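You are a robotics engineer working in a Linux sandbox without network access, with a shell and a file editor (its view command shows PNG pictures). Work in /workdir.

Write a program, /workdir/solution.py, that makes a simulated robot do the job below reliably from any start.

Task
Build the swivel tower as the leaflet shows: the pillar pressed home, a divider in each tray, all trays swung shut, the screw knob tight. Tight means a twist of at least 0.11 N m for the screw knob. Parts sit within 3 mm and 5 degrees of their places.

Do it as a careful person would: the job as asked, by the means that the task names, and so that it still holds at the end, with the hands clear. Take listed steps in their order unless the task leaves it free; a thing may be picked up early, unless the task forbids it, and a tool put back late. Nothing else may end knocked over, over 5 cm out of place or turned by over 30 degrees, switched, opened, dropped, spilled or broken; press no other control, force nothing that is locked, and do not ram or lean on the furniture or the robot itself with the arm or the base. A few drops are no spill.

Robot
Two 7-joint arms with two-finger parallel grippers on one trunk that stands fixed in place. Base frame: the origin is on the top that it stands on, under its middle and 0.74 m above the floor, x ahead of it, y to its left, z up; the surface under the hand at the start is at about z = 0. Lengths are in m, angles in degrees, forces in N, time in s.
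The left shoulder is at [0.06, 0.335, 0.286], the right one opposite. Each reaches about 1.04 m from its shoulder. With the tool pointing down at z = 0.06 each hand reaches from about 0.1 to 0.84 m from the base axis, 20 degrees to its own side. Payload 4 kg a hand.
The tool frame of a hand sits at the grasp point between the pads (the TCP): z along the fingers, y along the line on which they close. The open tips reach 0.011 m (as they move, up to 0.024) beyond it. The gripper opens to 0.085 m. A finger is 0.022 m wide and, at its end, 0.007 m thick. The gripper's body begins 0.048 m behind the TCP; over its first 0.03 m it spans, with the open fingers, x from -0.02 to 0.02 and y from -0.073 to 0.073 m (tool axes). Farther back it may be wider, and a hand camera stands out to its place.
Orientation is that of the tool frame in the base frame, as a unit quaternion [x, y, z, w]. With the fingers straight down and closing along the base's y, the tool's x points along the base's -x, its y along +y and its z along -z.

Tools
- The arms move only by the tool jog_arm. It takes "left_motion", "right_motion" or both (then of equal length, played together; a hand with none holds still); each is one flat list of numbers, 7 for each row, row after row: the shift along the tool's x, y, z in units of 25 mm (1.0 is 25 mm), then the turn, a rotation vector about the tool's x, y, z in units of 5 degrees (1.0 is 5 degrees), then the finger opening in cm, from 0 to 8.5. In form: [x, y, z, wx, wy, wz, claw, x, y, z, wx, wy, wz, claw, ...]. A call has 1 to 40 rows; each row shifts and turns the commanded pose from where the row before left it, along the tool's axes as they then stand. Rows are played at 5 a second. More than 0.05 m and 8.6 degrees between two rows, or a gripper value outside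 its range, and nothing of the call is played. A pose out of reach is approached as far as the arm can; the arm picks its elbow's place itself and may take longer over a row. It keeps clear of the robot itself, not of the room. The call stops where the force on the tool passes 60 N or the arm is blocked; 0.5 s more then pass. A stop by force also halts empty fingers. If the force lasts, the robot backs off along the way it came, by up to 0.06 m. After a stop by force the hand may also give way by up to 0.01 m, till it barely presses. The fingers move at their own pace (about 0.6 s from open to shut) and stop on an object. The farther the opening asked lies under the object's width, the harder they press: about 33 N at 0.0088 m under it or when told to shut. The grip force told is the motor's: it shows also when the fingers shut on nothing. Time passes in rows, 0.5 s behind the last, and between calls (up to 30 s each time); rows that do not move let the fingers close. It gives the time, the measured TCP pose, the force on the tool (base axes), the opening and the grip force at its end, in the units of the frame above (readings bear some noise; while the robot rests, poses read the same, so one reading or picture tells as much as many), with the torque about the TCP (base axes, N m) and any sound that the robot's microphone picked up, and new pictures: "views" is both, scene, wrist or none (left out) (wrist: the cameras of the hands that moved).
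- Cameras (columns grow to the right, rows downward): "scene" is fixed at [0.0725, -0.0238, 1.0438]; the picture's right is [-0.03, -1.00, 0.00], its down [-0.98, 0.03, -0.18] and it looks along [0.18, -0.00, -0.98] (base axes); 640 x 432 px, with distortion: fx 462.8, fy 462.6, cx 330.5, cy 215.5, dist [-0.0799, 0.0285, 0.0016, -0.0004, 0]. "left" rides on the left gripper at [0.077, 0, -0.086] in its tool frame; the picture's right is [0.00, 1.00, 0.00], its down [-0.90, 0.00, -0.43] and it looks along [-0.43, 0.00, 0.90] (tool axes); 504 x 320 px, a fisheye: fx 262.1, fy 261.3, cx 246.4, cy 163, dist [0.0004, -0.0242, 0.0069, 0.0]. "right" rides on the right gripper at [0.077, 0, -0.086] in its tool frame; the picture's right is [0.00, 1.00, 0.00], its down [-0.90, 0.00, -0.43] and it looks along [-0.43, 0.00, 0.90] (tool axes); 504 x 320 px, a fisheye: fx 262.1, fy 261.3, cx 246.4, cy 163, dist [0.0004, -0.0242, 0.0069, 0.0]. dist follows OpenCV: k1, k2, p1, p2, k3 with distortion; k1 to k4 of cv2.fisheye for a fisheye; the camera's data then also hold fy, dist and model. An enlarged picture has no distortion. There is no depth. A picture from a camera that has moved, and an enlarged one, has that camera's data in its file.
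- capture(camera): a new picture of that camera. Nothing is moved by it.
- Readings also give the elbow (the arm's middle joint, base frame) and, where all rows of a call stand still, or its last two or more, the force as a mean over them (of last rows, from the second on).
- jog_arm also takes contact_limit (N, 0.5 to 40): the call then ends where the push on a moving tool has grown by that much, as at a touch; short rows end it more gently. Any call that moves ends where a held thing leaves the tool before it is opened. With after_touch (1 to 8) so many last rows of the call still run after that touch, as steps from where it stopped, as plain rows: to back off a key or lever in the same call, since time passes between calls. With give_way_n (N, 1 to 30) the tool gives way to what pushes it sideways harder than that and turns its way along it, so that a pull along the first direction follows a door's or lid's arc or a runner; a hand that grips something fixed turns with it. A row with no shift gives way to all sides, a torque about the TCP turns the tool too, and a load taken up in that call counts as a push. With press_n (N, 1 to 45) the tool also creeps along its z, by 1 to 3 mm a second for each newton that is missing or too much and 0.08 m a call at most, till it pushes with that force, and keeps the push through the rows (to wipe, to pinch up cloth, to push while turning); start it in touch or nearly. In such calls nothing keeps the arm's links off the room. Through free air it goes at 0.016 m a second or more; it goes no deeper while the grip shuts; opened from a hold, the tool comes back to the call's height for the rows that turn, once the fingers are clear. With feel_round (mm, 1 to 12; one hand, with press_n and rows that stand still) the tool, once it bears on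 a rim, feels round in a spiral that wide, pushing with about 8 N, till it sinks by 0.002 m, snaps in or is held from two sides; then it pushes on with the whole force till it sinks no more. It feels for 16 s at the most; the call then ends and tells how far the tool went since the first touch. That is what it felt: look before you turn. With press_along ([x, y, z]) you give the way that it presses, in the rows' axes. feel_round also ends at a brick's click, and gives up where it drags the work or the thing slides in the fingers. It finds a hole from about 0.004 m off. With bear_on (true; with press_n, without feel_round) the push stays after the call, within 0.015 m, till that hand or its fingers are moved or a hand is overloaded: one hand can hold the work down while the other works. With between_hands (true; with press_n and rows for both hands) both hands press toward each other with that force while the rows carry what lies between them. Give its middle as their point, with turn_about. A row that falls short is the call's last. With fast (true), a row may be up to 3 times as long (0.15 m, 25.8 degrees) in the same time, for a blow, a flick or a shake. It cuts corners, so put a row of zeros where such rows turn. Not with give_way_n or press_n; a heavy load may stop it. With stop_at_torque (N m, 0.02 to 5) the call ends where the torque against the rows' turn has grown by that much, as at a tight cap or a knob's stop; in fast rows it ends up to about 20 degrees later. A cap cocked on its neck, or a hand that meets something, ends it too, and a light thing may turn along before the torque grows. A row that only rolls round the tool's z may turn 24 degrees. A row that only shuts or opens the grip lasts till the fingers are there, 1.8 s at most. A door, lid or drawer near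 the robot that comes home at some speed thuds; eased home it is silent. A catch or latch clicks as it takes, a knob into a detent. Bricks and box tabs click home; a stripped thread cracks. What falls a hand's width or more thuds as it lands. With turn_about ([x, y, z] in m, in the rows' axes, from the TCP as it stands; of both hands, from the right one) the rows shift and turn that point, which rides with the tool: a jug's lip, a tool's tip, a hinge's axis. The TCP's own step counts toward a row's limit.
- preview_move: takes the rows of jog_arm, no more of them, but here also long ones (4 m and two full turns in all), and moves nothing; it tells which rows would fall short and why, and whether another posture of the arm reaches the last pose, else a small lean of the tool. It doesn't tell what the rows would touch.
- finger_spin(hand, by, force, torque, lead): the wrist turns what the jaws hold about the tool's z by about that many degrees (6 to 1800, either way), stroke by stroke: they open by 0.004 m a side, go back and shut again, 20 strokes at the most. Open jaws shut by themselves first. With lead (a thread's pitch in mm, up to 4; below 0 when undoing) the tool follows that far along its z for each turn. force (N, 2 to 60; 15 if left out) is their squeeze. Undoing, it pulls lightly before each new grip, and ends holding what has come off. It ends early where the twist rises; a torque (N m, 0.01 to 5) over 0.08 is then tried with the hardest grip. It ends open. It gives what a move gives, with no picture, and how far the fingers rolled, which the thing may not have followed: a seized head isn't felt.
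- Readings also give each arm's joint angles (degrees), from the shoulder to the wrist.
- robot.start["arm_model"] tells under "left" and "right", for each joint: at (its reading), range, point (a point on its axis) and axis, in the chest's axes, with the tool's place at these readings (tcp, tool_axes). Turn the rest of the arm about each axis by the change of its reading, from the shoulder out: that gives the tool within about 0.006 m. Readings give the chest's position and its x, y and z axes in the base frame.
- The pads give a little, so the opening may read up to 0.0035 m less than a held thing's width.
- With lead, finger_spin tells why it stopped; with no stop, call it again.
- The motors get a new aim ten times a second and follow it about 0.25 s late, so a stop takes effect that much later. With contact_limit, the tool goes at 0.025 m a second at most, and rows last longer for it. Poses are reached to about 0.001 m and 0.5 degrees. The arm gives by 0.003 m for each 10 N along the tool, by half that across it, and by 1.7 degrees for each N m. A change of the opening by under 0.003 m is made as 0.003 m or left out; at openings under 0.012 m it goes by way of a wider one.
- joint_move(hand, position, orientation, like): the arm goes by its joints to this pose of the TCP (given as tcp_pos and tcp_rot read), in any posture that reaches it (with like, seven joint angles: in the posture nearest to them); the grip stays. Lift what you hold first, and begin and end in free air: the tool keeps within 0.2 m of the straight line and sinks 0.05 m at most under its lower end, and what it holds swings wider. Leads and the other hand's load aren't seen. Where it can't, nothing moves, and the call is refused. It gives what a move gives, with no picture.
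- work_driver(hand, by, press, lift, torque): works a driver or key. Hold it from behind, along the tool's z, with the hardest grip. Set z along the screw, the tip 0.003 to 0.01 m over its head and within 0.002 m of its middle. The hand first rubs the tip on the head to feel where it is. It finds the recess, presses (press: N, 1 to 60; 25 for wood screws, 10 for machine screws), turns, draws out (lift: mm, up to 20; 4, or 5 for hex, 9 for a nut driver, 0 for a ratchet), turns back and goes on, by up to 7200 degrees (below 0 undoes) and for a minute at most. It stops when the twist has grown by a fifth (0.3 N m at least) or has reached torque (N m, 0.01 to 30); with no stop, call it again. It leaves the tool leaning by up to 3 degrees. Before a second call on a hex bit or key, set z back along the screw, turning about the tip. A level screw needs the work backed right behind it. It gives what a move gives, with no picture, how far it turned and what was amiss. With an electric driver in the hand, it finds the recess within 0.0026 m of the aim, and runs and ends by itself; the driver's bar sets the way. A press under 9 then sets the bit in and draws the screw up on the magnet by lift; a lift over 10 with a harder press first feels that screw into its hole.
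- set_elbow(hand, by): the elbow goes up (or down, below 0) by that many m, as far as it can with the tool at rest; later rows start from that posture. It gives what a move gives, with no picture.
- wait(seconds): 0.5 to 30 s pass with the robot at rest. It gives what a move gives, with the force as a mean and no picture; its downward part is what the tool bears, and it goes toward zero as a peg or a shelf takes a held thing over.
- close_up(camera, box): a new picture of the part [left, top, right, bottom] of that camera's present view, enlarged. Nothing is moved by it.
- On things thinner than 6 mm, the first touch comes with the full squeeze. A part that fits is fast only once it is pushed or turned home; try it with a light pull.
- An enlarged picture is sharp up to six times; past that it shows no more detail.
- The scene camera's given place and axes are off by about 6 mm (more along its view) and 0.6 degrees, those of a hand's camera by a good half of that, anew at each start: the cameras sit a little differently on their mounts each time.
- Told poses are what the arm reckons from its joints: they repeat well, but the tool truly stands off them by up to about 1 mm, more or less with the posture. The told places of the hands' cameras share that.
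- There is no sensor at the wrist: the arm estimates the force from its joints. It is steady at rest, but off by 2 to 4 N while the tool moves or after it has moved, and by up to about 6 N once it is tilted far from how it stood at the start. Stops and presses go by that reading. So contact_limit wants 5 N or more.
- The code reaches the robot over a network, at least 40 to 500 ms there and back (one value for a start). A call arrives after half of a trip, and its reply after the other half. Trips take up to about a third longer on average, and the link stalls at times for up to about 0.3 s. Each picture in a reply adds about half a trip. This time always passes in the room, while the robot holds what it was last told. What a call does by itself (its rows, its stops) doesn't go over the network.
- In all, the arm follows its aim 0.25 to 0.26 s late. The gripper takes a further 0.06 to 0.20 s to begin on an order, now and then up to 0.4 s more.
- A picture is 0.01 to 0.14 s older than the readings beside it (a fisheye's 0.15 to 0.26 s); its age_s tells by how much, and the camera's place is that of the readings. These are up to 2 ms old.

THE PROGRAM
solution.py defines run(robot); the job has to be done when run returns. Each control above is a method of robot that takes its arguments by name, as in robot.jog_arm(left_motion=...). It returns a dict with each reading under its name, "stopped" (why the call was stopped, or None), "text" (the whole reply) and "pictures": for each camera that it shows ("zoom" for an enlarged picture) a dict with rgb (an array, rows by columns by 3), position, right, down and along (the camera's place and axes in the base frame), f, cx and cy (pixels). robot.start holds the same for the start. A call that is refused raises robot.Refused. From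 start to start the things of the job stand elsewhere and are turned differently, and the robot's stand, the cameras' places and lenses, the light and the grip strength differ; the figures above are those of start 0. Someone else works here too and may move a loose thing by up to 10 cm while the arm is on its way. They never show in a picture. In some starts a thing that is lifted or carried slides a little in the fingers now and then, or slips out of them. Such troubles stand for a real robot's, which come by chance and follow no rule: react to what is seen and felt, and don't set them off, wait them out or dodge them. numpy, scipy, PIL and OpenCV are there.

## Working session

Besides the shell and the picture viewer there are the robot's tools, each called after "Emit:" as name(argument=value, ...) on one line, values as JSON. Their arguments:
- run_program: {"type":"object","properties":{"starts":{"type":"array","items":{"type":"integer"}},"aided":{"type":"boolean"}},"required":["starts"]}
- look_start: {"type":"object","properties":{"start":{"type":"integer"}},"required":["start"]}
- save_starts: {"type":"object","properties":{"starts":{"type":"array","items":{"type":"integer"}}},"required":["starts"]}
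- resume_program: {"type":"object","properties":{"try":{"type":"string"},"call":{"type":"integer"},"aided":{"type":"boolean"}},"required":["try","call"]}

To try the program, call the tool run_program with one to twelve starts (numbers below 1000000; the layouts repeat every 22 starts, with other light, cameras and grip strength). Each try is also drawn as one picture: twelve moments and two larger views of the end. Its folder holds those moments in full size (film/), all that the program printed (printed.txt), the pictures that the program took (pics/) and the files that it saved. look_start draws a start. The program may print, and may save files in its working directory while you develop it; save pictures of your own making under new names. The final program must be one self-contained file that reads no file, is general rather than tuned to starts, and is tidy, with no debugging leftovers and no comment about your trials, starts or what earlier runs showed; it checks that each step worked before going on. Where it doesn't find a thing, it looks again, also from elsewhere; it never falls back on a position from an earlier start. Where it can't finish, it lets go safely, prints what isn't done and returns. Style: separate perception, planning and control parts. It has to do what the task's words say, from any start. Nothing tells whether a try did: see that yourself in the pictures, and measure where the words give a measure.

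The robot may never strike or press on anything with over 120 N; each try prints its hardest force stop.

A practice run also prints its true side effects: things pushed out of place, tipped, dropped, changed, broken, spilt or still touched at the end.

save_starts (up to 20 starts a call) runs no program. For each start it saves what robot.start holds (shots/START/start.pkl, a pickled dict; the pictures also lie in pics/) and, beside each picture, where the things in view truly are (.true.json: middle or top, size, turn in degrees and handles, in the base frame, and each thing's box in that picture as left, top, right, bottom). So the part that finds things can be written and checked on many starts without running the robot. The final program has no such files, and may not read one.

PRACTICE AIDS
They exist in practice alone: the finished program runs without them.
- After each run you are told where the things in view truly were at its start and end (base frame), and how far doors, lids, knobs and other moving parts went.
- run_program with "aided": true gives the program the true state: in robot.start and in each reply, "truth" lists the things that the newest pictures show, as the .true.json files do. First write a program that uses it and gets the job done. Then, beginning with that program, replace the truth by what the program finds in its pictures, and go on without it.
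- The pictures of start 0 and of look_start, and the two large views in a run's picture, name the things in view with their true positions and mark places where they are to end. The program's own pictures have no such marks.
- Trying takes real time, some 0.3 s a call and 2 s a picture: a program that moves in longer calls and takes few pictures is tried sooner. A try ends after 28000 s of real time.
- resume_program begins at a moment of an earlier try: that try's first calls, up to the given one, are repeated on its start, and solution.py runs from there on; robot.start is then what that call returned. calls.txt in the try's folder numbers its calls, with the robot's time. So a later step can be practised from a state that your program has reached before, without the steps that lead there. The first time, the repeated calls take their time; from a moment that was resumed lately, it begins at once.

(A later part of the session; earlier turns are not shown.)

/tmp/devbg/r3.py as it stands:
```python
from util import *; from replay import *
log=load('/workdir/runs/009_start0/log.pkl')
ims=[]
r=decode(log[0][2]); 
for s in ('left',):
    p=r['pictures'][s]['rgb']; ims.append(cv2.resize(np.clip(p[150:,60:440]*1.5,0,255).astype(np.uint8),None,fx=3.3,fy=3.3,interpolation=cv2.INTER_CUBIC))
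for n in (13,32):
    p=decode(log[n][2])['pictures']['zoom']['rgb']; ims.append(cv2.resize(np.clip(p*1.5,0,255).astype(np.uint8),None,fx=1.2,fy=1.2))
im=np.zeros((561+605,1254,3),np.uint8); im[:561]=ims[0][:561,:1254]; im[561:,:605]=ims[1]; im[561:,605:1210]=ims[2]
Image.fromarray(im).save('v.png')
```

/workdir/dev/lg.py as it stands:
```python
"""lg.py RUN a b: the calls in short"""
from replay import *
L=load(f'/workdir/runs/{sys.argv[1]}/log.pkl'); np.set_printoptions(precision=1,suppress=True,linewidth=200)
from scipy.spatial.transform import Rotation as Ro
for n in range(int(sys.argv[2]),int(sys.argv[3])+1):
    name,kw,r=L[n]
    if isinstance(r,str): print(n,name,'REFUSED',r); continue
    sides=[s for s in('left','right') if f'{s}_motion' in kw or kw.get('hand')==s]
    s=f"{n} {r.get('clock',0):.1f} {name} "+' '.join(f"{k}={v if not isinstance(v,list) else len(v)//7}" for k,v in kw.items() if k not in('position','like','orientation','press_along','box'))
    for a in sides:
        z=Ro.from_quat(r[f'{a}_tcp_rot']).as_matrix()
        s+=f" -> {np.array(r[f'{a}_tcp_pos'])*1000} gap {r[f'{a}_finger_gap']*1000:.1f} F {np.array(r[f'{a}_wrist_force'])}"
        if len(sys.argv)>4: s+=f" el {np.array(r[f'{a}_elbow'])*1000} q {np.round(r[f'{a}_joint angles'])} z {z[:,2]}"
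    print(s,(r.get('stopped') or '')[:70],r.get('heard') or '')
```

```bash
cd /workdir; sed -n 1,330p src/30_perception.py
```

```text
# ======================================================================================
# Perception
# ======================================================================================

SCORE, NOTHING = operator.itemgetter(0), (0, None)    # for pairs of a score and a thing


@dataclass(eq=False)
class Body:
    """A shape at a pose; fits move it along and about the axes of `pivot`, a pose within it."""
    shape: Shape
    pose: np.ndarray
    pivot: np.ndarray = field(default_factory=shift)

    @property
    def frame(self):
        return self.pose @ self.pivot

    def step(self, change):
        self.pose = self.frame @ nudge(change) @ inv(self.pivot)

    def solids(self):
        return [solid.moved(self.pose) for solid in self.shape.solids]

    def skin(self):
        return place(self.pose, self.shape.skin())


def assembly(shown, hidden=()):
    """One shape made of several bodies; the hidden ones add no outlines."""
    return Shape([], [solid for body in (*shown, *hidden) for solid in body.solids()],
                 [Piece(body.shape, body.pose) for body in shown])


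@dataclass(eq=False)
class Mount:
    """How a camera truly sits against its told place, and how well that is known."""
    error: np.ndarray = field(default_factory=shift)
    weight: np.ndarray = field(
        default_factory=lambda: np.diag(in_metres([3.5] * 3 + [0.35] * 3) ** -2.0))

    def pin(self, point, off):
        """Notes that a known point, given in the camera's frame, is seen `off` from its place."""
        self.error = self.error @ shift(*-off)
        lever = np.c_[np.eye(3), np.cross(np.eye(3), point).T]
        self.weight = self.weight + lever.T @ lever / (0.15 * MM) ** 2


def told_pose(picture):
    """The pose of the camera that took a picture: x to the right, y down, z along the view."""
    pose = shift(*picture["position"])
    pose[:3, :3] = Rotation.from_matrix(
        np.array([picture[axis] for axis in ("right", "down", "along")]).T).as_matrix()
    return pose


class Camera:
    """The lens of a picture at a told pose; the hand hides things, but for the camera's housing."""

    def __init__(self, picture, told, mount, hand):
        self.picture, self.told, self.mount = picture, told, mount
        self.cover = [solid for solid in hand if solid.distance(told[:3, 3]) > 0.015]
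        self.size = np.array(picture["rgb"].shape[1::-1])
        self.fisheye = picture.get("model") == "fisheye"    # its centre counts from a pixel's corner
        self.centre = np.array([picture["cx"], picture["cy"]]) - 0.5 * self.fisheye

    @property
    def pose(self):
        return self.told @ self.mount.error

    def project(self, points):
        """The pixels of points, and whether they lie in the picture."""
        picture, pose = self.picture, self.pose
        p = (points - pose[:3, 3]) @ pose[:3, :3]
        flat = p[..., :2] / np.maximum(p[..., 2:], 1e-3)
        square = (flat ** 2).sum(-1, keepdims=True) + 1e-12
        if self.fisheye:
            angle = np.arctan(np.sqrt(square))
            bend = np.polyval([*picture["dist"][::-1], 1], angle ** 2)
            flat = flat * angle * bend / np.sqrt(square)
        focal = [picture["f"], picture.get("fy", picture["f"])]
        pixels = flat * focal + self.centre
        inside = (pixels > 2).all(-1) & (pixels < self.size - 3).all(-1) & (square[..., 0] < 3.2)
        return pixels, inside

    def visible(self, points, solids=()):
        seen, eye = self.project(points)[1], self.pose[:3, 3]
        for solid in [*self.cover, *solids]:
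            seen &= ~solid.hides(eye, points)
        return seen


class View(Camera):
    """A camera with the picture that it took."""

    def __init__(self, picture, mount, hand=()):
        super().__init__(picture, told_pose(picture), mount, hand)
        rgb = cv2.GaussianBlur(picture["rgb"].astype(np.float32), (0, 0), 0.6)
        self.colours = np.dstack([rgb, rgb.min(2)])

    def read(self, pixels):
        """Red, green, blue and whiteness at a two-dimensional array of pixels."""
        return cv2.remap(self.colours, pixels.astype(np.float32), None, cv2.INTER_LINEAR,
                         borderMode=cv2.BORDER_REPLICATE)

    def colour(self, points, solids=()):
        """The median colour of the points in sight, or None if there are too few."""
        seen = self.visible(points, solids)
        if seen.sum() < 8:
            return None
        return np.median(self.read(self.project(points[seen])[0][None])[0, :, :3], axis=0)


class EdgeTrace:
    """The edges that a view shows across the visible samples of a body's outline."""
    STEP = 0.5

    def __init__(self, body, view, solids):
        self.view, self.body = view, body
        eye = place(inv(body.pose), view.pose[:3, 3])
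        samples = body.shape.samples(eye)
        points = place(body.pose, samples[:, :3])
        seen = view.visible(points, [*solids, *body.solids()])
        along = samples[:, 3:6] @ body.pose[:3, :3].T
        pixels = view.project(points)[0]
        slope = np.stack([view.project(points + 1e-5 * axis)[0] - pixels
                          for axis in np.eye(3)], -1) / 1e-5
        tangent = np.einsum("nij,nj->ni", slope, along)
        seen &= norm(tangent, axis=1) > 0.2 * norm(slope[:, 0], axis=1)
        self.total, self.count = len(samples), int(seen.sum())
        self.local, self.white = samples[seen, :3], samples[seen, 6]
        self.points, self.pixels, self.tangent = points[seen], pixels[seen], unit(tangent[seen])
        self.normal = self.tangent[:, ::-1] * [-1, 1]
        self.pull = np.einsum("ni,nij->nj", self.normal, slope[seen])

    def response(self, pose):
        """How far each edge moves, in pixels, per step of whatever has that pose."""
        pull = self.pull @ pose[:3, :3]
        return np.c_[pull, np.cross(place(inv(pose), self.points), pull)]

    def scan(self, reach):
        """Finds the edges within `reach` pixels: their offsets and strengths."""
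        ticks = np.arange(-np.ceil(reach / self.STEP) - 3, np.ceil(reach / self.STEP) + 4)
        across = self.pixels[:, None] + (ticks * self.STEP)[:, None] * self.normal[:, None]
        left, middle, right = (self.view.read(across + side * self.tangent[:, None])
                               for side in (-1, 0, 1))
        colour = (left + middle + right) / 3
        rise = colour[:, 2:] - colour[:, :-2]
        slant = norm((right - left)[:, 1:-1, :3], axis=2) / 2 / np.sqrt(3)
        size = np.where(self.white[:, None] == 0, norm(rise[..., :3], axis=2) / np.sqrt(3),
                        np.maximum(rise[..., 3] * -self.white[:, None], 0))
        before, peak, after = size[:, :-2], size[:, 1:-1], size[:, 2:]
        contrast = peak / (colour[:, 2:-2, :3].mean(2) + 25)
        strength = contrast ** 2 / (contrast ** 2 + 0.05 ** 2)
        strength *= peak ** 2 / (peak ** 2 + (2 * slant[:, 1:-1]) ** 2 + 1e-6)
        self.strength = np.where((peak > before) & (peak >= after), strength, 0)
        bend = np.minimum(before - 2 * peak + after, -1e-6)
        self.offset = (ticks[2:-2] + np.clip((before - after) / (2 * bend), -1, 1)) * self.STEP

    def nearest(self, blur):
        """For each sample, the offset and the weight of the likeliest edge."""
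        weight = self.strength * np.exp(-0.5 * (self.offset / blur[:, None]) ** 2)
        best = np.arange(self.count), weight.argmax(1)
        return self.offset[best], weight[best]

    def blur(self, doubt):
        """A doubt in metres as pixels."""
        return np.hypot(norm(self.pull, axis=1) * doubt, 0.6)

    def votes(self, steps, doubt):
        """The support of the edges for each of some small steps of the body."""
        moves = self.response(self.body.frame) @ steps.T
        self.scan(min(abs(moves).max(), 80) + 1)
        sigma = np.median(self.blur(doubt)) / self.STEP
        spread = cv2.GaussianBlur(self.strength.astype(np.float32), (2 * int(3 * sigma) + 1, 1),
                                  sigma) * sigma * np.sqrt(2 * np.pi)
        width = spread.shape[1]
        index = np.clip(np.rint(moves / self.STEP).astype(int) + width // 2, 0, width - 1)
        return np.take_along_axis(np.minimum(spread, 1), index, 1).sum(0)


def traces_of(body, views, solids):
    traces = (EdgeTrace(body, view, solids) for view in views)
    return [trace for trace in traces if trace.count >= 6]


def in_metres(six):
    """Three lengths in millimetres and three angles in degrees as metres and radians."""
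    return np.array(six, float) * np.repeat([MM, np.pi / 180], 3)


def search(body, views, span, solids=(), ticks=15):
    """Moves a body to the best place on a grid of steps within `span` (mm and degrees)."""
    span = in_metres(span)
    axes = [np.linspace(-s, s, ticks) if s else [0] for s in span]
    steps = np.array(list(itertools.product(*axes)))
    doubt = max(span[:3].max(), 0.04 * span[3:].max()) / (ticks - 1)
    traces = traces_of(body, views, solids)
    if traces:
        votes = sum(trace.votes(steps, doubt) for trace in traces)
        votes *= 1 - 0.03 * ((steps / np.maximum(span, 1e-9)) ** 2).sum(1)
        body.step(steps[votes.argmax()])


def refine(bodies, views, freedom, solids=(), mounts=(), doubts=(1.0, 0.6, 0.4, 0.25)):
    """Fits bodies to the edges next to their outlines, and with them the given mounts.

    `freedom` tells how far a body may be off along and about its axes (mm and degrees).
    """
    size = 6 * (len(bodies) + len(mounts))
    stiffness = np.diag(np.maximum(in_metres(freedom), 1e-7) ** -2.0)
    starts = [body.frame for body in bodies] + [mount.error for mount in mounts]
    priors = [stiffness] * len(bodies) + [mount.weight for mount in mounts]
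    for doubt in doubts:
        matrix, vector = np.zeros((size, size)), np.zeros(size)
        now = [body.frame for body in bodies] + [mount.error for mount in mounts]
        for k, prior in enumerate(priors):
            matrix[6 * k:6 * k + 6, 6 * k:6 * k + 6] = prior
            vector[6 * k:6 * k + 6] = prior @ step_between(now[k], starts[k])
        for k, body in enumerate(bodies):
            others = [s for other in bodies if other is not body for s in other.solids()]
            for trace in traces_of(body, views, [*solids, *others]):
                blur = trace.blur(doubt * MM)
                trace.scan(2.5 * blur.max())
                offset, weight = trace.nearest(blur)
                rows = np.zeros((trace.count, size))
                rows[:, 6 * k:6 * k + 6] = trace.response(body.frame)
                if trace.view.mount in mounts:
                    m = 6 * (len(bodies) + mounts.index(trace.view.mount))
                    rows[:, m:m + 6] = -trace.response(trace.view.pose)
                weight = weight / trace.blur(0.3 * MM) ** 2
                matrix += rows.T @ (rows * weight[:, None])
                vector += rows.T @ (offset * weight)
        step = np.linalg.solve(matrix, vector).reshape(-1, 6)
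        for body, change in zip(bodies, step):
            body.step(change)
        for mount, change in zip(mounts, step[len(bodies):]):
            mount.error = mount.error @ nudge(change)


def support(body, view, solids=()):
    """The share of a body's visible outline that lies on edges, and the share that is visible."""
    trace = EdgeTrace(body, view, solids)
    if trace.count < 6:
        return 0.0, 0.0
    blur = trace.blur(0.4 * MM)
    trace.scan(2 * blur.max())
    return trace.nearest(blur)[1].mean(), trace.count / trace.total


def agreement(body, views, solids=(), least_seen=0.4):
    """The mean support of the three best views that show enough of a body."""
    found = [support(body, view, solids) for view in views]
    shares = [share for share, seen in found if seen > least_seen]
    return np.mean(sorted(shares)[-3:]) if shares else 0.0


def hue_of(body, views, samples, solids=()):
    """The hue and the saturation at some samples of a body; None for both if none are in sight."""
    colours = [view.colour(place(body.pose, samples[:, :3]), solids) for view in views]
    colours = [colour / (colour.max() + 10) for colour in colours if colour is not None]
    if not colours:
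        return None, None
    hue, saturation, _ = colorsys.rgb_to_hsv(*np.median(colours, axis=0))
    return 360 * hue, saturation


def has_colour(name, hue, saturation):
    """Whether a colour suits the named part."""
    if hue is None:
        return False
    if name in TRAY_HUES:
        nearest = min(TRAY_HUES, key=lambda tray: abs(wrap(TRAY_HUES[tray] - hue)))
        return saturation > 0.2 and name == nearest
    if name == "lid":
        return 15 < hue < 50
    if name == "knob":
        return 0.1 < saturation < 0.75 and abs(wrap(hue - 5)) < 24
    return saturation < (0.15 if 20 < hue < 55 else 0.3)    # white rather than wood


def flute_shades(x, view, moved):
    """How much lighter a divider's wave is than the hollow beside it, at some places along it.

    `moved` takes points from the divider's frame to where they are to be read.
    """
    light, dark = (view.read(view.project(moved(np.c_[x, side * flute(x), 20 + 0 * x] * MM))[0])
                   [..., :3].mean(2) for side in (1, -1))
    return (light - dark) / (light + dark + 10)


def flute_contrast(divider, view, solids, steps):
    """For each small step of a divider, how plainly its flute shows and ends where it should."""
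    def moved(points):
        points = place(inv(divider.pivot), points)
        return place(divider.frame, points + steps[:, None, :3] + np.cross(steps[:, None, 3:], points))

    x = np.arange(-44.5, 45)
    x = x[(abs(flute(x)) > 0.6) & (abs(abs(x) - 37) > 1.2)]
    x = x[view.visible(place(divider.pose, np.c_[x, flute(x), 20 + 0 * x] * MM), solids)]
    if (abs(x) < 37).sum() < 12:
        return np.zeros(len(steps))
    contrast = flute_shades(x, view, moved)
    beyond = sum(np.maximum(contrast[:, side * x > 37].sum(1), 0) for side in (1, -1))
    return (contrast[:, abs(x) < 37].sum(1) - beyond) / (abs(x) < 37).sum()


def count_crests(dividers, views):
    """Moves a divider, as fitted to each view, along its flute till the flute's ends match.

    A flute that is moved by one crest looks the same on a divider that is turned round.
    """
    crests = CREST_AT + CREST_PITCH * np.arange(-4 - CREST_COUNT // 2, 5 + CREST_COUNT // 2)
    contrast = sum(flute_shades(crests + off, view, lambda points: place(divider.pose, [points]))[0]
                   for divider, view in zip(dividers, views) for off in (-0.5, 0, 0.5))
    count = np.convolve(contrast, np.ones(CREST_COUNT), "valid").argmax() - 4
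    for divider in dividers:
        divider.pose = (divider.pose @ shift((CREST_AT + count * CREST_PITCH) * MM)
                        @ turn_z(180 * count) @ shift(-CREST_AT * MM))


def summits(scores, width, count):
    """The rows and columns of the highest scores that have none higher next to them."""
    tops = np.argwhere(scores == cv2.dilate(scores, np.ones((width, width))))
    return tops[np.argsort(-scores[tuple(tops.T)])[:count]]


def best_of(found, least):
```

```bash
cd /workdir/dev; export OMP_NUM_THREADS=1; python3 r3.py 034_start80 "[77,86,89,93,104,113,128,140,147,154,156,158]" 4
```

```text
77 foot [206.5 -45.9  -1.1] 100.7 {'blue t': (np.float64(0.0), [0.0, 0.0, 15.0])} None
86 foot [207.2 -46.2  -1.1] 100.6 {'blue t': (np.float64(-0.1), [-1.0, -0.2, 15.0])} [ 1.   0.5  0.  -0.  -0.   0. ]
89 foot [207.2 -46.2  -1.1] 100.6 {'blue t': (np.float64(-0.1), [-1.0, -0.2, 15.0])} [ 1.   0.5  0.  -0.  -0.   0. ]
93 foot [207.2 -46.2  -1.1] 100.6 {'blue t': (np.float64(-0.1), [-1.0, -0.2, 15.0])} [0.6 0.3 0.3 0.  0.5 0. ]
104 foot [207.2 -46.2  -1.1] 100.6 {'blue t': (np.float64(-0.1), [-1.0, -0.2, 15.0])} None
113 foot [206.8 -46.1  -0.6] 100.6 {'blue t': (np.float64(0.5), [0.6, -0.2, 15.0])} [-5.4 -0.7  0.3 -0.   0.5 -0. ]
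128 foot [208.  -49.   -0.3] 99.4 {'blue t': (np.float64(-1.1), [-1.1, -0.6, 15.0])} [-16.3   0.    1.1  -0.   12.5  -0. ]
140 foot [208.  -49.   -0.3] 99.4 {'blue t': (np.float64(-1.1), [-1.1, -0.6, 15.0])} [-16.7  -0.1   1.5  -0.   12.5  -0. ]
147 foot [208.  -49.   -0.3] 99.4 {'blue t': (np.float64(-1.1), [-1.1, -0.6, 15.0])} None
154 foot [208.  -49.   -0.3] 99.4 {'blue t': (np.float64(-8.6), [-8.2, -0.6, 15.0])} [-0.  0.  0. -0. -0. -0.]
156 foot [208.  -49.   -0.3] 99.4 {'blue t': (np.float64(-8.6), [-8.2, -0.6, 15.0])} [-0.  0.  0. -0. -0. -0.]
158 foot [208.  -49.   -0.3] 99.4 {'blue t': (np.float64(-8.6), [-8.2, -0.6, 15.0])} [-0.  0.  0. -0. -0. -0.]
```

View /workdir/dev/v.png

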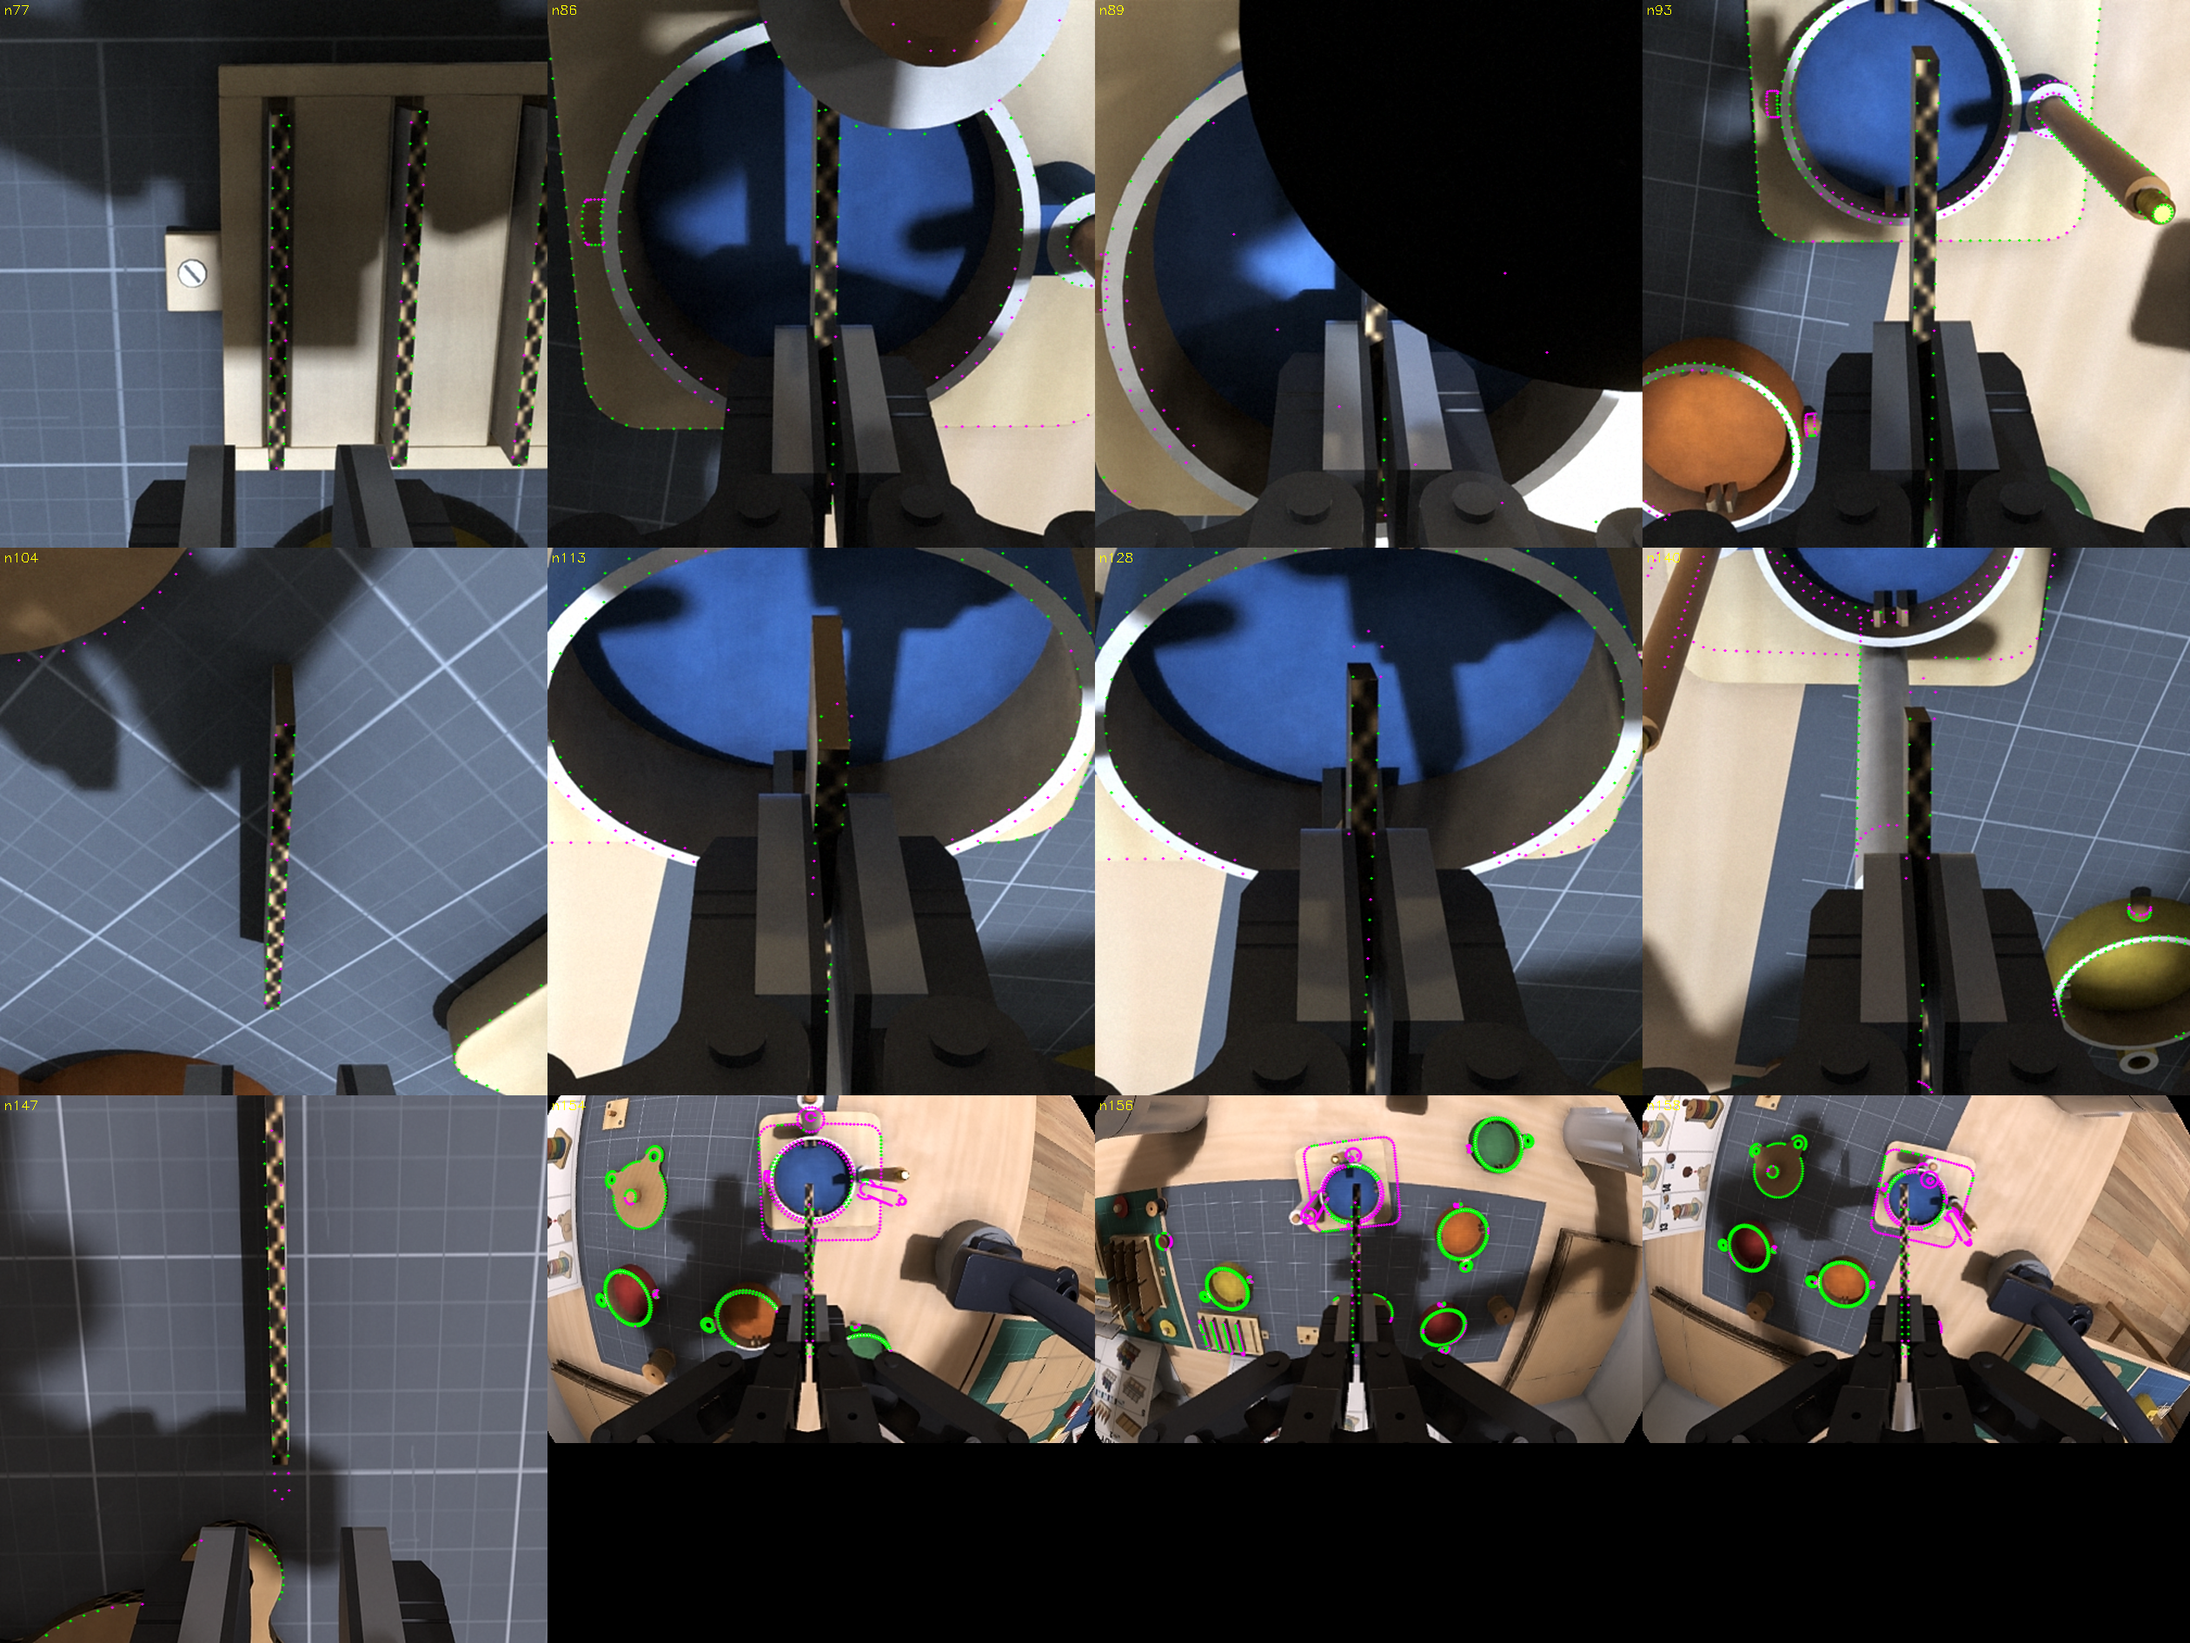

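```bash
cd /workdir/dev; export OMP_NUM_THREADS=1; python3 r3.py 034_start84 "[95,108,111,116,118,143]" 3;  python3 lg.py 034_start84 88 143 | cut -c1-150 | grep 'contact\|gap 1'
```

```text
95 foot [215.9 -83.4   1.1] -103.7 {'green ': (np.float64(1.2), [1.1, 0.0, 39.0])} None
111 foot [215.8 -85.7  -0.1] -103.8 {'green ': (np.float64(1.8), [1.7, -1.0, 39.0])} [-1.3 -0.2 -0.2 -0.   0.   0. ]
116 foot [216.  -85.4   0.6] -105.3 {'green ': (np.float64(2.1), [1.9, 0.4, 39.0])} None
118 foot [216.4 -84.6   0.4] -105.1 {'green ': (np.float64(2.1), [2.2, -0.0, 39.0])} None
143 foot [217.1 -83.9   0.2] -107.0 {'green ': (np.float64(2.7), [2.5, 0.3, 39.0])} None
88 159.7 jog_arm right_motion=10 contact_limit=7 -> [183.2 -66.9 160. ] gap 4.0 F [ 0.3 -0.5 -1. ]  
90 164.3 jog_arm right_motion=18 contact_limit=7 -> [183.2 -67.2  74.5] gap 4.0 F [-1.1 -0.5 -0.2]  
91 165.9 jog_arm right_motion=5 contact_limit=7 -> [185.7 -60.4  74.1] gap 4.0 F [-1.1 -2.9 -2.8]  
92 167.4 jog_arm right_motion=1 -> [185.8 -60.4  74.1] gap 14.1 F [-1.  -2.9 -2.7]  
93 168.8 jog_arm right_motion=4 -> [186.1 -60.5 103.8] gap 14.1 F [-1.4  0.3 -1.9]  
94 170.3 jog_arm right_motion=4 -> [186.6 -59.9 197.8] gap 14.1 F [ 0.1 -1.6 -0.4]  
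96 178.8 jog_arm right_motion=32 -> [ -24.1 -823.4  320.8] gap 14.1 F [-0.6 -0.1  1. ]  
97 184.4 jog_arm left_motion=25 -> [ 462.5 -208.8  103.8] gap 14.7 F [0.8 0.3 1.7]  
99 185.7 jog_arm left_motion=2 -> [ 463.3 -209.3   65.2] gap 14.7 F [1.  0.2 1.8]  
100 187.3 jog_arm left_motion=5 contact_limit=7 -> [ 463.4 -209.6   43.3] gap 14.7 F [-2.6 -0.4  2.3]  
102 189.7 jog_arm left_motion=4 contact_limit=7 -> [ 463.2 -209.5   60.4] gap 3.2 F [-0.8 -0.3  0.5]  
109 201.1 jog_arm left_motion=13 contact_limit=7 -> [ 211.  -102.8   89.1] gap 3.2 F [-1.8  0.8  1.7] stopped in row 12 (left hand): the force on the 
110 202.7 jog_arm left_motion=5 contact_limit=7 -> [ 211.3 -102.3   77.9] gap 3.2 F [-2.1  0.5  3.2]  
112 204.7 jog_arm left_motion=4 contact_limit=7 -> [213.1 -99.2  78.2] gap 3.2 F [-2.4 -0.4  1.9]  
113 206.2 jog_arm left_motion=1 -> [213.1 -99.2  78.3] gap 12.0 F [-1.2  0.1  2.6]  
114 207.6 jog_arm left_motion=4 -> [212.9 -99.6 108.1] gap 12.0 F [ 0.3 -1.2  1.3]  
115 209.0 jog_arm left_motion=4 -> [213.2 -98.9 197.3] gap 12.0 F [-3.1  2.   3.2]  
117 211.9 jog_arm left_motion=9 -> [213.7 -99.2 196.8] gap 12.0 F [-0.4  1.2  1.1]  
119 216.3 jog_arm left_motion=16 -> [213.2 -99.  196.8] gap 12.0 F [-0.7  0.5  2.6]  
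121 217.8 jog_arm left_motion=2 -> [213.2 -99.1 196.7] gap 12.0 F [-0.8  0.5  2.5]  
122 218.6 jog_arm left_motion=1 -> [213.2 -99.1 196.7] gap 12.0 F [-0.7  0.4  2.5]  
123 220.4 jog_arm left_motion=6 contact_limit=7 -> [213.5 -99.4 227.3] gap 12.0 F [-2.3  0.2  2.3]  
124 221.4 jog_arm left_motion=2 -> [213.6 -99.4 226.8] gap 12.0 F [-2.3  0.2  2.3]  
125 223.9 jog_arm left_motion=9 -> [ 213.3 -101.9  137.5] gap 14.7 F [-1.8  0.5  2.5]  
127 225.2 jog_arm left_motion=2 -> [ 212.4 -102.    99.4] gap 14.7 F [-1.5  1.1  2. ]  
128 226.8 jog_arm left_motion=5 contact_limit=7 -> [ 212.2 -102.1   77.2] gap 14.7 F [-1.5  0.3  1.6]  
130 229.4 jog_arm left_motion=5 contact_limit=7 -> [ 212.4 -101.7   98.6] gap 3.2 F [-0.9  0.9  1.7]  
137 238.8 jog_arm left_motion=13 contact_limit=7 -> [ 211.7 -104.9   77.9] gap 3.2 F [-1.5  0.1  3.7]  
139 240.9 jog_arm left_motion=5 contact_limit=7 -> [ 212.2 -100.8   77.6] gap 3.2 F [-1.  -0.5  2.4]  
140 241.8 jog_arm left_motion=1 -> [ 212.2 -100.8   77.6] gap 12.0 F [-1.1  0.4  2.7]  
141 243.2 jog_arm left_motion=4 -> [ 212.1 -101.1  107.9] gap 12.0 F [-0.1 -0.6  1.2]  
142 244.7 jog_arm left_motion=4 -> [ 212.3 -100.9  197. ] gap 12.0 F [-1.2 -0.1  1. ]  
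```

View /workdir/dev/v.png

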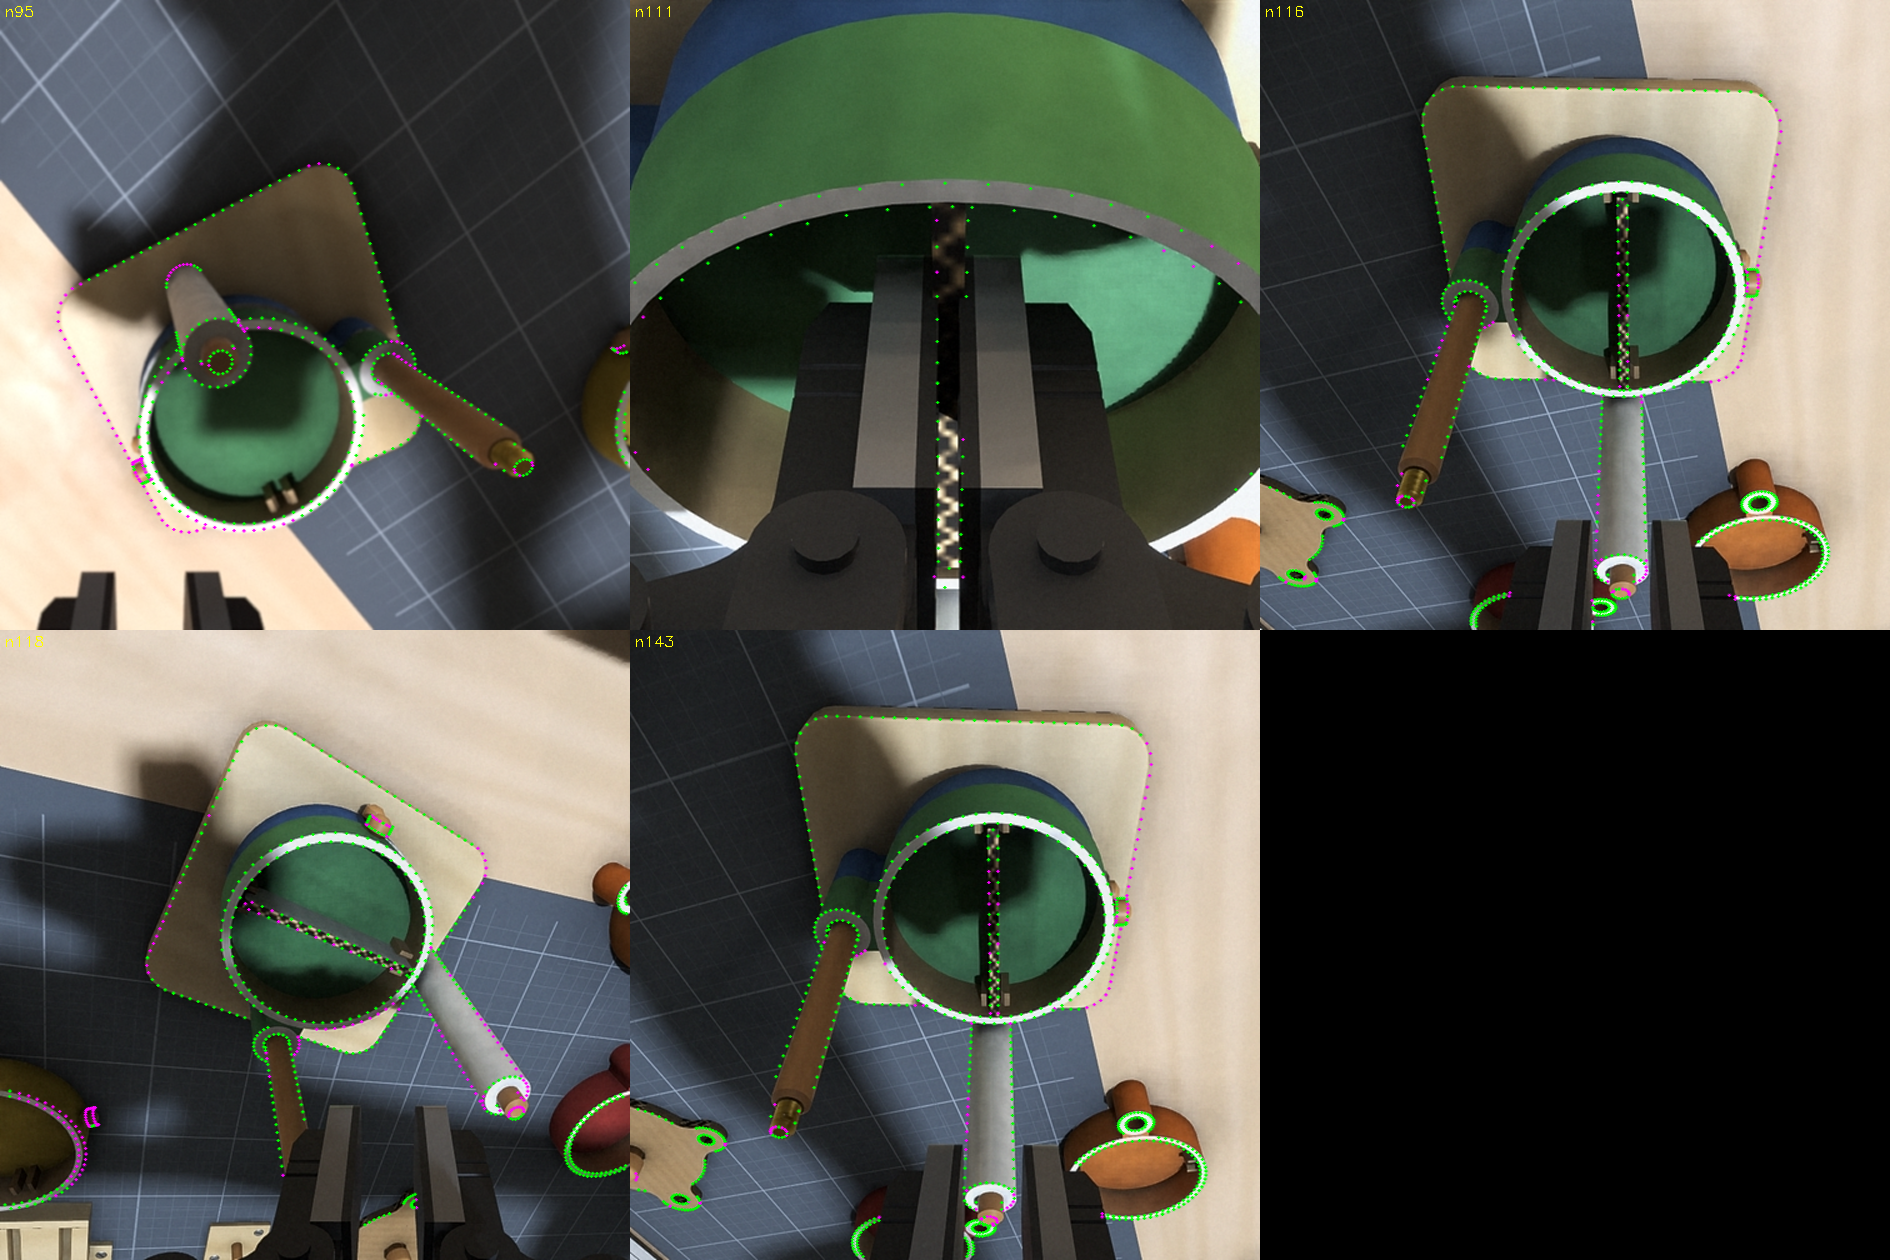

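```bash
cd /workdir; sed -n 330,520p src/30_perception.py
```

```text
def best_of(found, least):
    """Of some pairs of a score and a thing, the best thing, unless it scores less than `least`."""
    score, thing = max(found, key=SCORE, default=NOTHING)
    return thing if score >= least else None


class Plan:
    """The directions of the edges that some views show, laid out on a level plane."""
    CELL = 2 * MM

    def __init__(self, views, height, region, solids=()):
        self.corner, far = np.array(region, float)
        coarse = np.ceil((far - self.corner) / (4 * self.CELL)).astype(int)
        x, y = (self.corner[k] + (4 * np.arange(coarse[k]) + 1.5) * self.CELL for k in (0, 1))
        points = np.dstack([*np.meshgrid(x, y), np.full(coarse[::-1], height)])
        total, self.field = 1e-3, 0
        for view in views:
            pixels = view.project(points)[0]
            detail = np.minimum(*(norm(np.gradient(pixels, axis=k), axis=2) for k in (0, 1))) / 4
            weight = view.visible(points, solids) * np.minimum(detail, 1.3) ** 3
            weight = cv2.resize(cv2.erode(weight, None), None, fx=4, fy=4)[..., None]
            colour = view.read(cv2.resize(pixels, None, fx=4, fy=4))[..., :3]
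            colour = cv2.GaussianBlur(np.log(colour + 20), (0, 0), 0.6)
            dx, dy = (cv2.Sobel(colour, -1, *order, scale=0.125) for order in ((1, 0), (0, 1)))
            xx, yy, xy = (cv2.transform(product, np.ones((1, 3)) / 3)
                          for product in (dx * dx, dy * dy, dx * dy))
            self.field += weight * np.dstack([yy - xx, -2 * xy]) / (xx + yy + 0.03 ** 2)[..., None]
            total += weight
        self.field = (self.field / total).astype(np.float32)

    def template(self, outline, yaw):
        """The cells of a turned outline and the directions expected there."""
        cells = np.rint(place(turn_z(yaw), outline[:, :3])[:, :2] / self.CELL).astype(int)
        x, y = place(turn_z(yaw), outline[:, 3:6]).T[:2]
        return cells, np.c_[x * x - y * y, 2 * x * y] / len(outline)

    def match(self, outline, yaw):
        """How well a turned outline fits at each cell."""
        cells, directions = self.template(outline, yaw)
        half = abs(cells).max()
        kernel = np.zeros((2 * half + 1, 2 * half + 1, 2), np.float32)
        np.add.at(kernel, (cells[:, 1] + half, cells[:, 0] + half), directions)
        return sum(cv2.filter2D(self.field[..., k], -1, kernel[..., k],
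                                borderType=cv2.BORDER_CONSTANT) for k in (0, 1))

    def peaks(self, outline, yaws, count):
        """The poses at which an outline fits best, the best first."""
        scores = np.array([self.match(outline, yaw) for yaw in yaws])
        return [shift(*self.corner + np.array([x, y]) * self.CELL)
                @ turn_z(yaws[scores[:, y, x].argmax()])
                for y, x in summits(scores.max(0), 15, count) if scores[:, y, x].max() > 0.15]

    def heading(self, outline, pose):
        """The pose, turned on the spot to where an outline fits best."""
        centre = np.rint((pose[:2, 3] - self.corner) / self.CELL).astype(int)

        def score(yaw):
            cells, directions = self.template(outline, yaw)
            column, row = np.clip(cells + centre, 0, np.array(self.field.shape[1::-1]) - 1).T
            return (self.field[row, column] * directions).sum()

        return shift(*pose[:3, 3]) @ turn_z(max(range(0, 360, 3), key=score))


class Finder:
    """Finds the parts that stand on the table, within a region that some views show."""

    def __init__(self, views, region, solids=()):
        self.views, self.region, self.solids, self.plans = views, region, list(solids), {}

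    def plan(self, height):
        if height not in self.plans:
            self.plans[height] = Plan(self.views, height * MM, self.region, self.solids)
        return self.plans[height]

    def settle(self, shape, pose, turning=4):
        """A body fitted on the table near a pose, and how well the views agree with it."""
        body = Body(shape, pose)
        views = sorted((view for view in self.views if view.visible(pose[None, :3, 3]).all()),
                       key=lambda view: norm(view.pose[:3, 3] - pose[:3, 3])
                       / view.picture["f"])[:4] or self.views
        search(body, views, (3, 3, 0, 0, 0, turning), self.solids, ticks=7)
        refine([body], views, (3, 3, 0, 0, 0, turning), self.solids, doubts=(0.8, 0.5, 0.3))
        return agreement(body, views, self.solids, 0.25), body

    def rims(self):
        return [Body(RIM, pose) for pose in self.plan(24).peaks(TRAY_RIM, [0], 5)]

    def find(self, name):
        """A thing by its name, or None."""
        if name in TRAY_HUES:
            return best_of([(score, body) for score, body in self.trays
                            if has_colour(name, *hue_of(body, self.views, arc(18, 3)))], 0.33)
        return {"foot": self.foot, "rack": self.rack, "pillar": self.pillar, "lid": self.lid,
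                "knob": self.knob}[name]()

    def trays(self):
        """What may be trays, each with its score."""
        plan = self.plan(24)
        return [self.settle(TRAY, plan.heading(TRAY_SLEEVE, pose))
                for pose in plan.peaks(TRAY_RIM, [0], 9)]

    def lid(self):
        plan = self.plan(6)
        found = [self.settle(LID, plan.heading(np.vstack(LID.edges[:-1]), pose))
                 for pose in plan.peaks(arc(42, 7), [0], 9)]
        return best_of([(score, body) for score, body in found
                        if has_colour("lid", *hue_of(body, self.views, arc(26, 7)))], 0.55)

    def foot(self, shape=FOOT):
        square = rectangle(125, 125, 15, corner=14.5)
        centre = shift(*-np.array(FOOT_MIDDLE) * MM)
        return best_of([self.settle(shape, pose @ turn_z(quarter) @ centre)
                        for pose in self.plan(15).peaks(square, range(0, 90, 5), 3)
                        for quarter in range(0, 360, 90)], 0.5)

    def rack(self):
        """The rack with its dividers; as it half matches a slot away, it is tried all along."""
        _, rack = max((self.settle(RACK, pose)
                       for pose in self.plan(28).peaks(SLOT_LINES, range(0, 180, 6), 4)),
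                      key=SCORE, default=NOTHING)
        full = assembly([Body(RACK, shift()), *(Body(DIVIDER, slot) for slot in SLOTS)])
        rack = rack and best_of([self.settle(full, rack.pose @ shift(y=y * MM), 2)
                                 for y in range(-78, 79, 6)], 0.3)
        return rack and Body(RACK, rack.pose)

    def pillar(self):
        """The pillar on its stand; the pose is that of the stand."""
        shape = assembly([Body(STAND, shift()), Body(PILLAR, shift(z=STAND_TOP))])
        return best_of([self.settle(shape, pose, 8)
                        for pose in self.plan(6).peaks(STAND_OUTLINE, range(0, 90, 10), 8)], 0.35)

    def board(self, near):
        """The leaflet, which may stand some way to either side of a pose."""
        boards = [Body(BOARD, near @ shift(y=y * MM), shift(0.06)) for y in range(-84, 85, 7)]
        for board in boards:
            search(board, self.views, (9, 6, 0, 0, 0, 2.4), ticks=7)
            refine([board], self.views, (5, 5, 1, 0.3, 0.3, 2), doubts=(2, 1.2, 0.7))
        return best_of([(evidence(board, self.views, []), board) for board in boards], 5)

    def knob(self):
        found = []
        for pose in self.plan(15).peaks(arc(14, 15, spacing=2), [0], 10):
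            score, body = self.settle(KNOB, pose, 0)
            hue, saturation = hue_of(body, self.views, arc(10, 19, spacing=2))
            if has_colour("knob", hue, saturation):
                found.append((score * np.exp(-(wrap(hue - 5) / 24) ** 4), body))
        return best_of(found, 0.3)


class Heap:
    """The edges that some views show at all heights of a region, to find a fallen part in."""
    CELL, LEVEL, LEVELS, BORDER, WAYS = 2 * Plan.CELL, 8 * MM, 24, 20, 8

    def __init__(self, views, region, solids):
        self.views, self.solids, self.corner = views, solids, np.r_[region[0], 0]
        fields = [Plan(views, level * self.LEVEL, region, solids).field
                  for level in range(self.LEVELS)]
        self.edges = []    # for each direction, the strength of the edges by level, y and x
        for angle in np.arange(self.WAYS) * 2 * np.pi / self.WAYS:
            along = np.float32([np.cos(angle), np.sin(angle)])
            maps = np.clip([cv2.dilate(field @ along, None)[::2, ::2] for field in fields], 0, 1)
            self.edges.append(np.pad(np.int16(255 * maps), ((0, 0), *[[self.BORDER] * 2] * 2)))

    @staticmethod
    def attitudes(looks):
        """Poses on the table that bring each side of a part to the top."""
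        for tilt in range(36, 91, 18) if looks.spin == 180 else range(0, 181, 18):
            count = max(1, 2 * round(looks.spin * np.sin(np.radians(tilt)) / 40))
            for spin in np.arange(count) * looks.spin / count:
                pose = turn_y(tilt) @ turn_z(spin) @ inv(looks.shape.middle())
                yield shift(z=-place(pose, looks.shape.skin())[:, 2].min()) @ pose

    def peaks(self, looks, attitude, top, wanted):
        """The best scores and poses of a part in one attitude that rests no higher than `top`."""
        eye = place(inv(attitude), (0, 0, 0.4))
        samples = looks.shape.samples(eye)
        samples = samples[~np.any([s.hides(eye, samples[:, :3]) for s in looks.shape.solids], 0)
                          & (abs(samples[:, 3:6] @ attitude[2, :3]) < 0.8)]
        count = min(len(samples), 48)
        samples = np.vstack([samples[np.arange(count) * len(samples) // count], *looks.voids])
        points, along = place(attitude, samples[:, :3]), samples[:, 3:6] @ attitude[:3, :3].T
        levels = np.rint(points[:, 2] / self.LEVEL).astype(int).clip(0)
        yaws = np.linspace(0, 360, int(900 * norm(points[:, :2], axis=1).max()), endpoint=False)
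        size = np.array(self.edges[0].shape) - [levels.max(), 2 * self.BORDER, 2 * self.BORDER]
        size[0] = min(size[0], top / self.LEVEL + 2)
        scores = np.zeros((len(yaws), *size), np.int16)
        for score, yaw in zip(scores, yaws):
            cells = np.rint(place(turn_z(yaw), points) / self.CELL).astype(int) + self.BORDER
            ways = (np.arctan2(along[:, 1], along[:, 0]) / np.pi + yaw / 180) * self.WAYS
```

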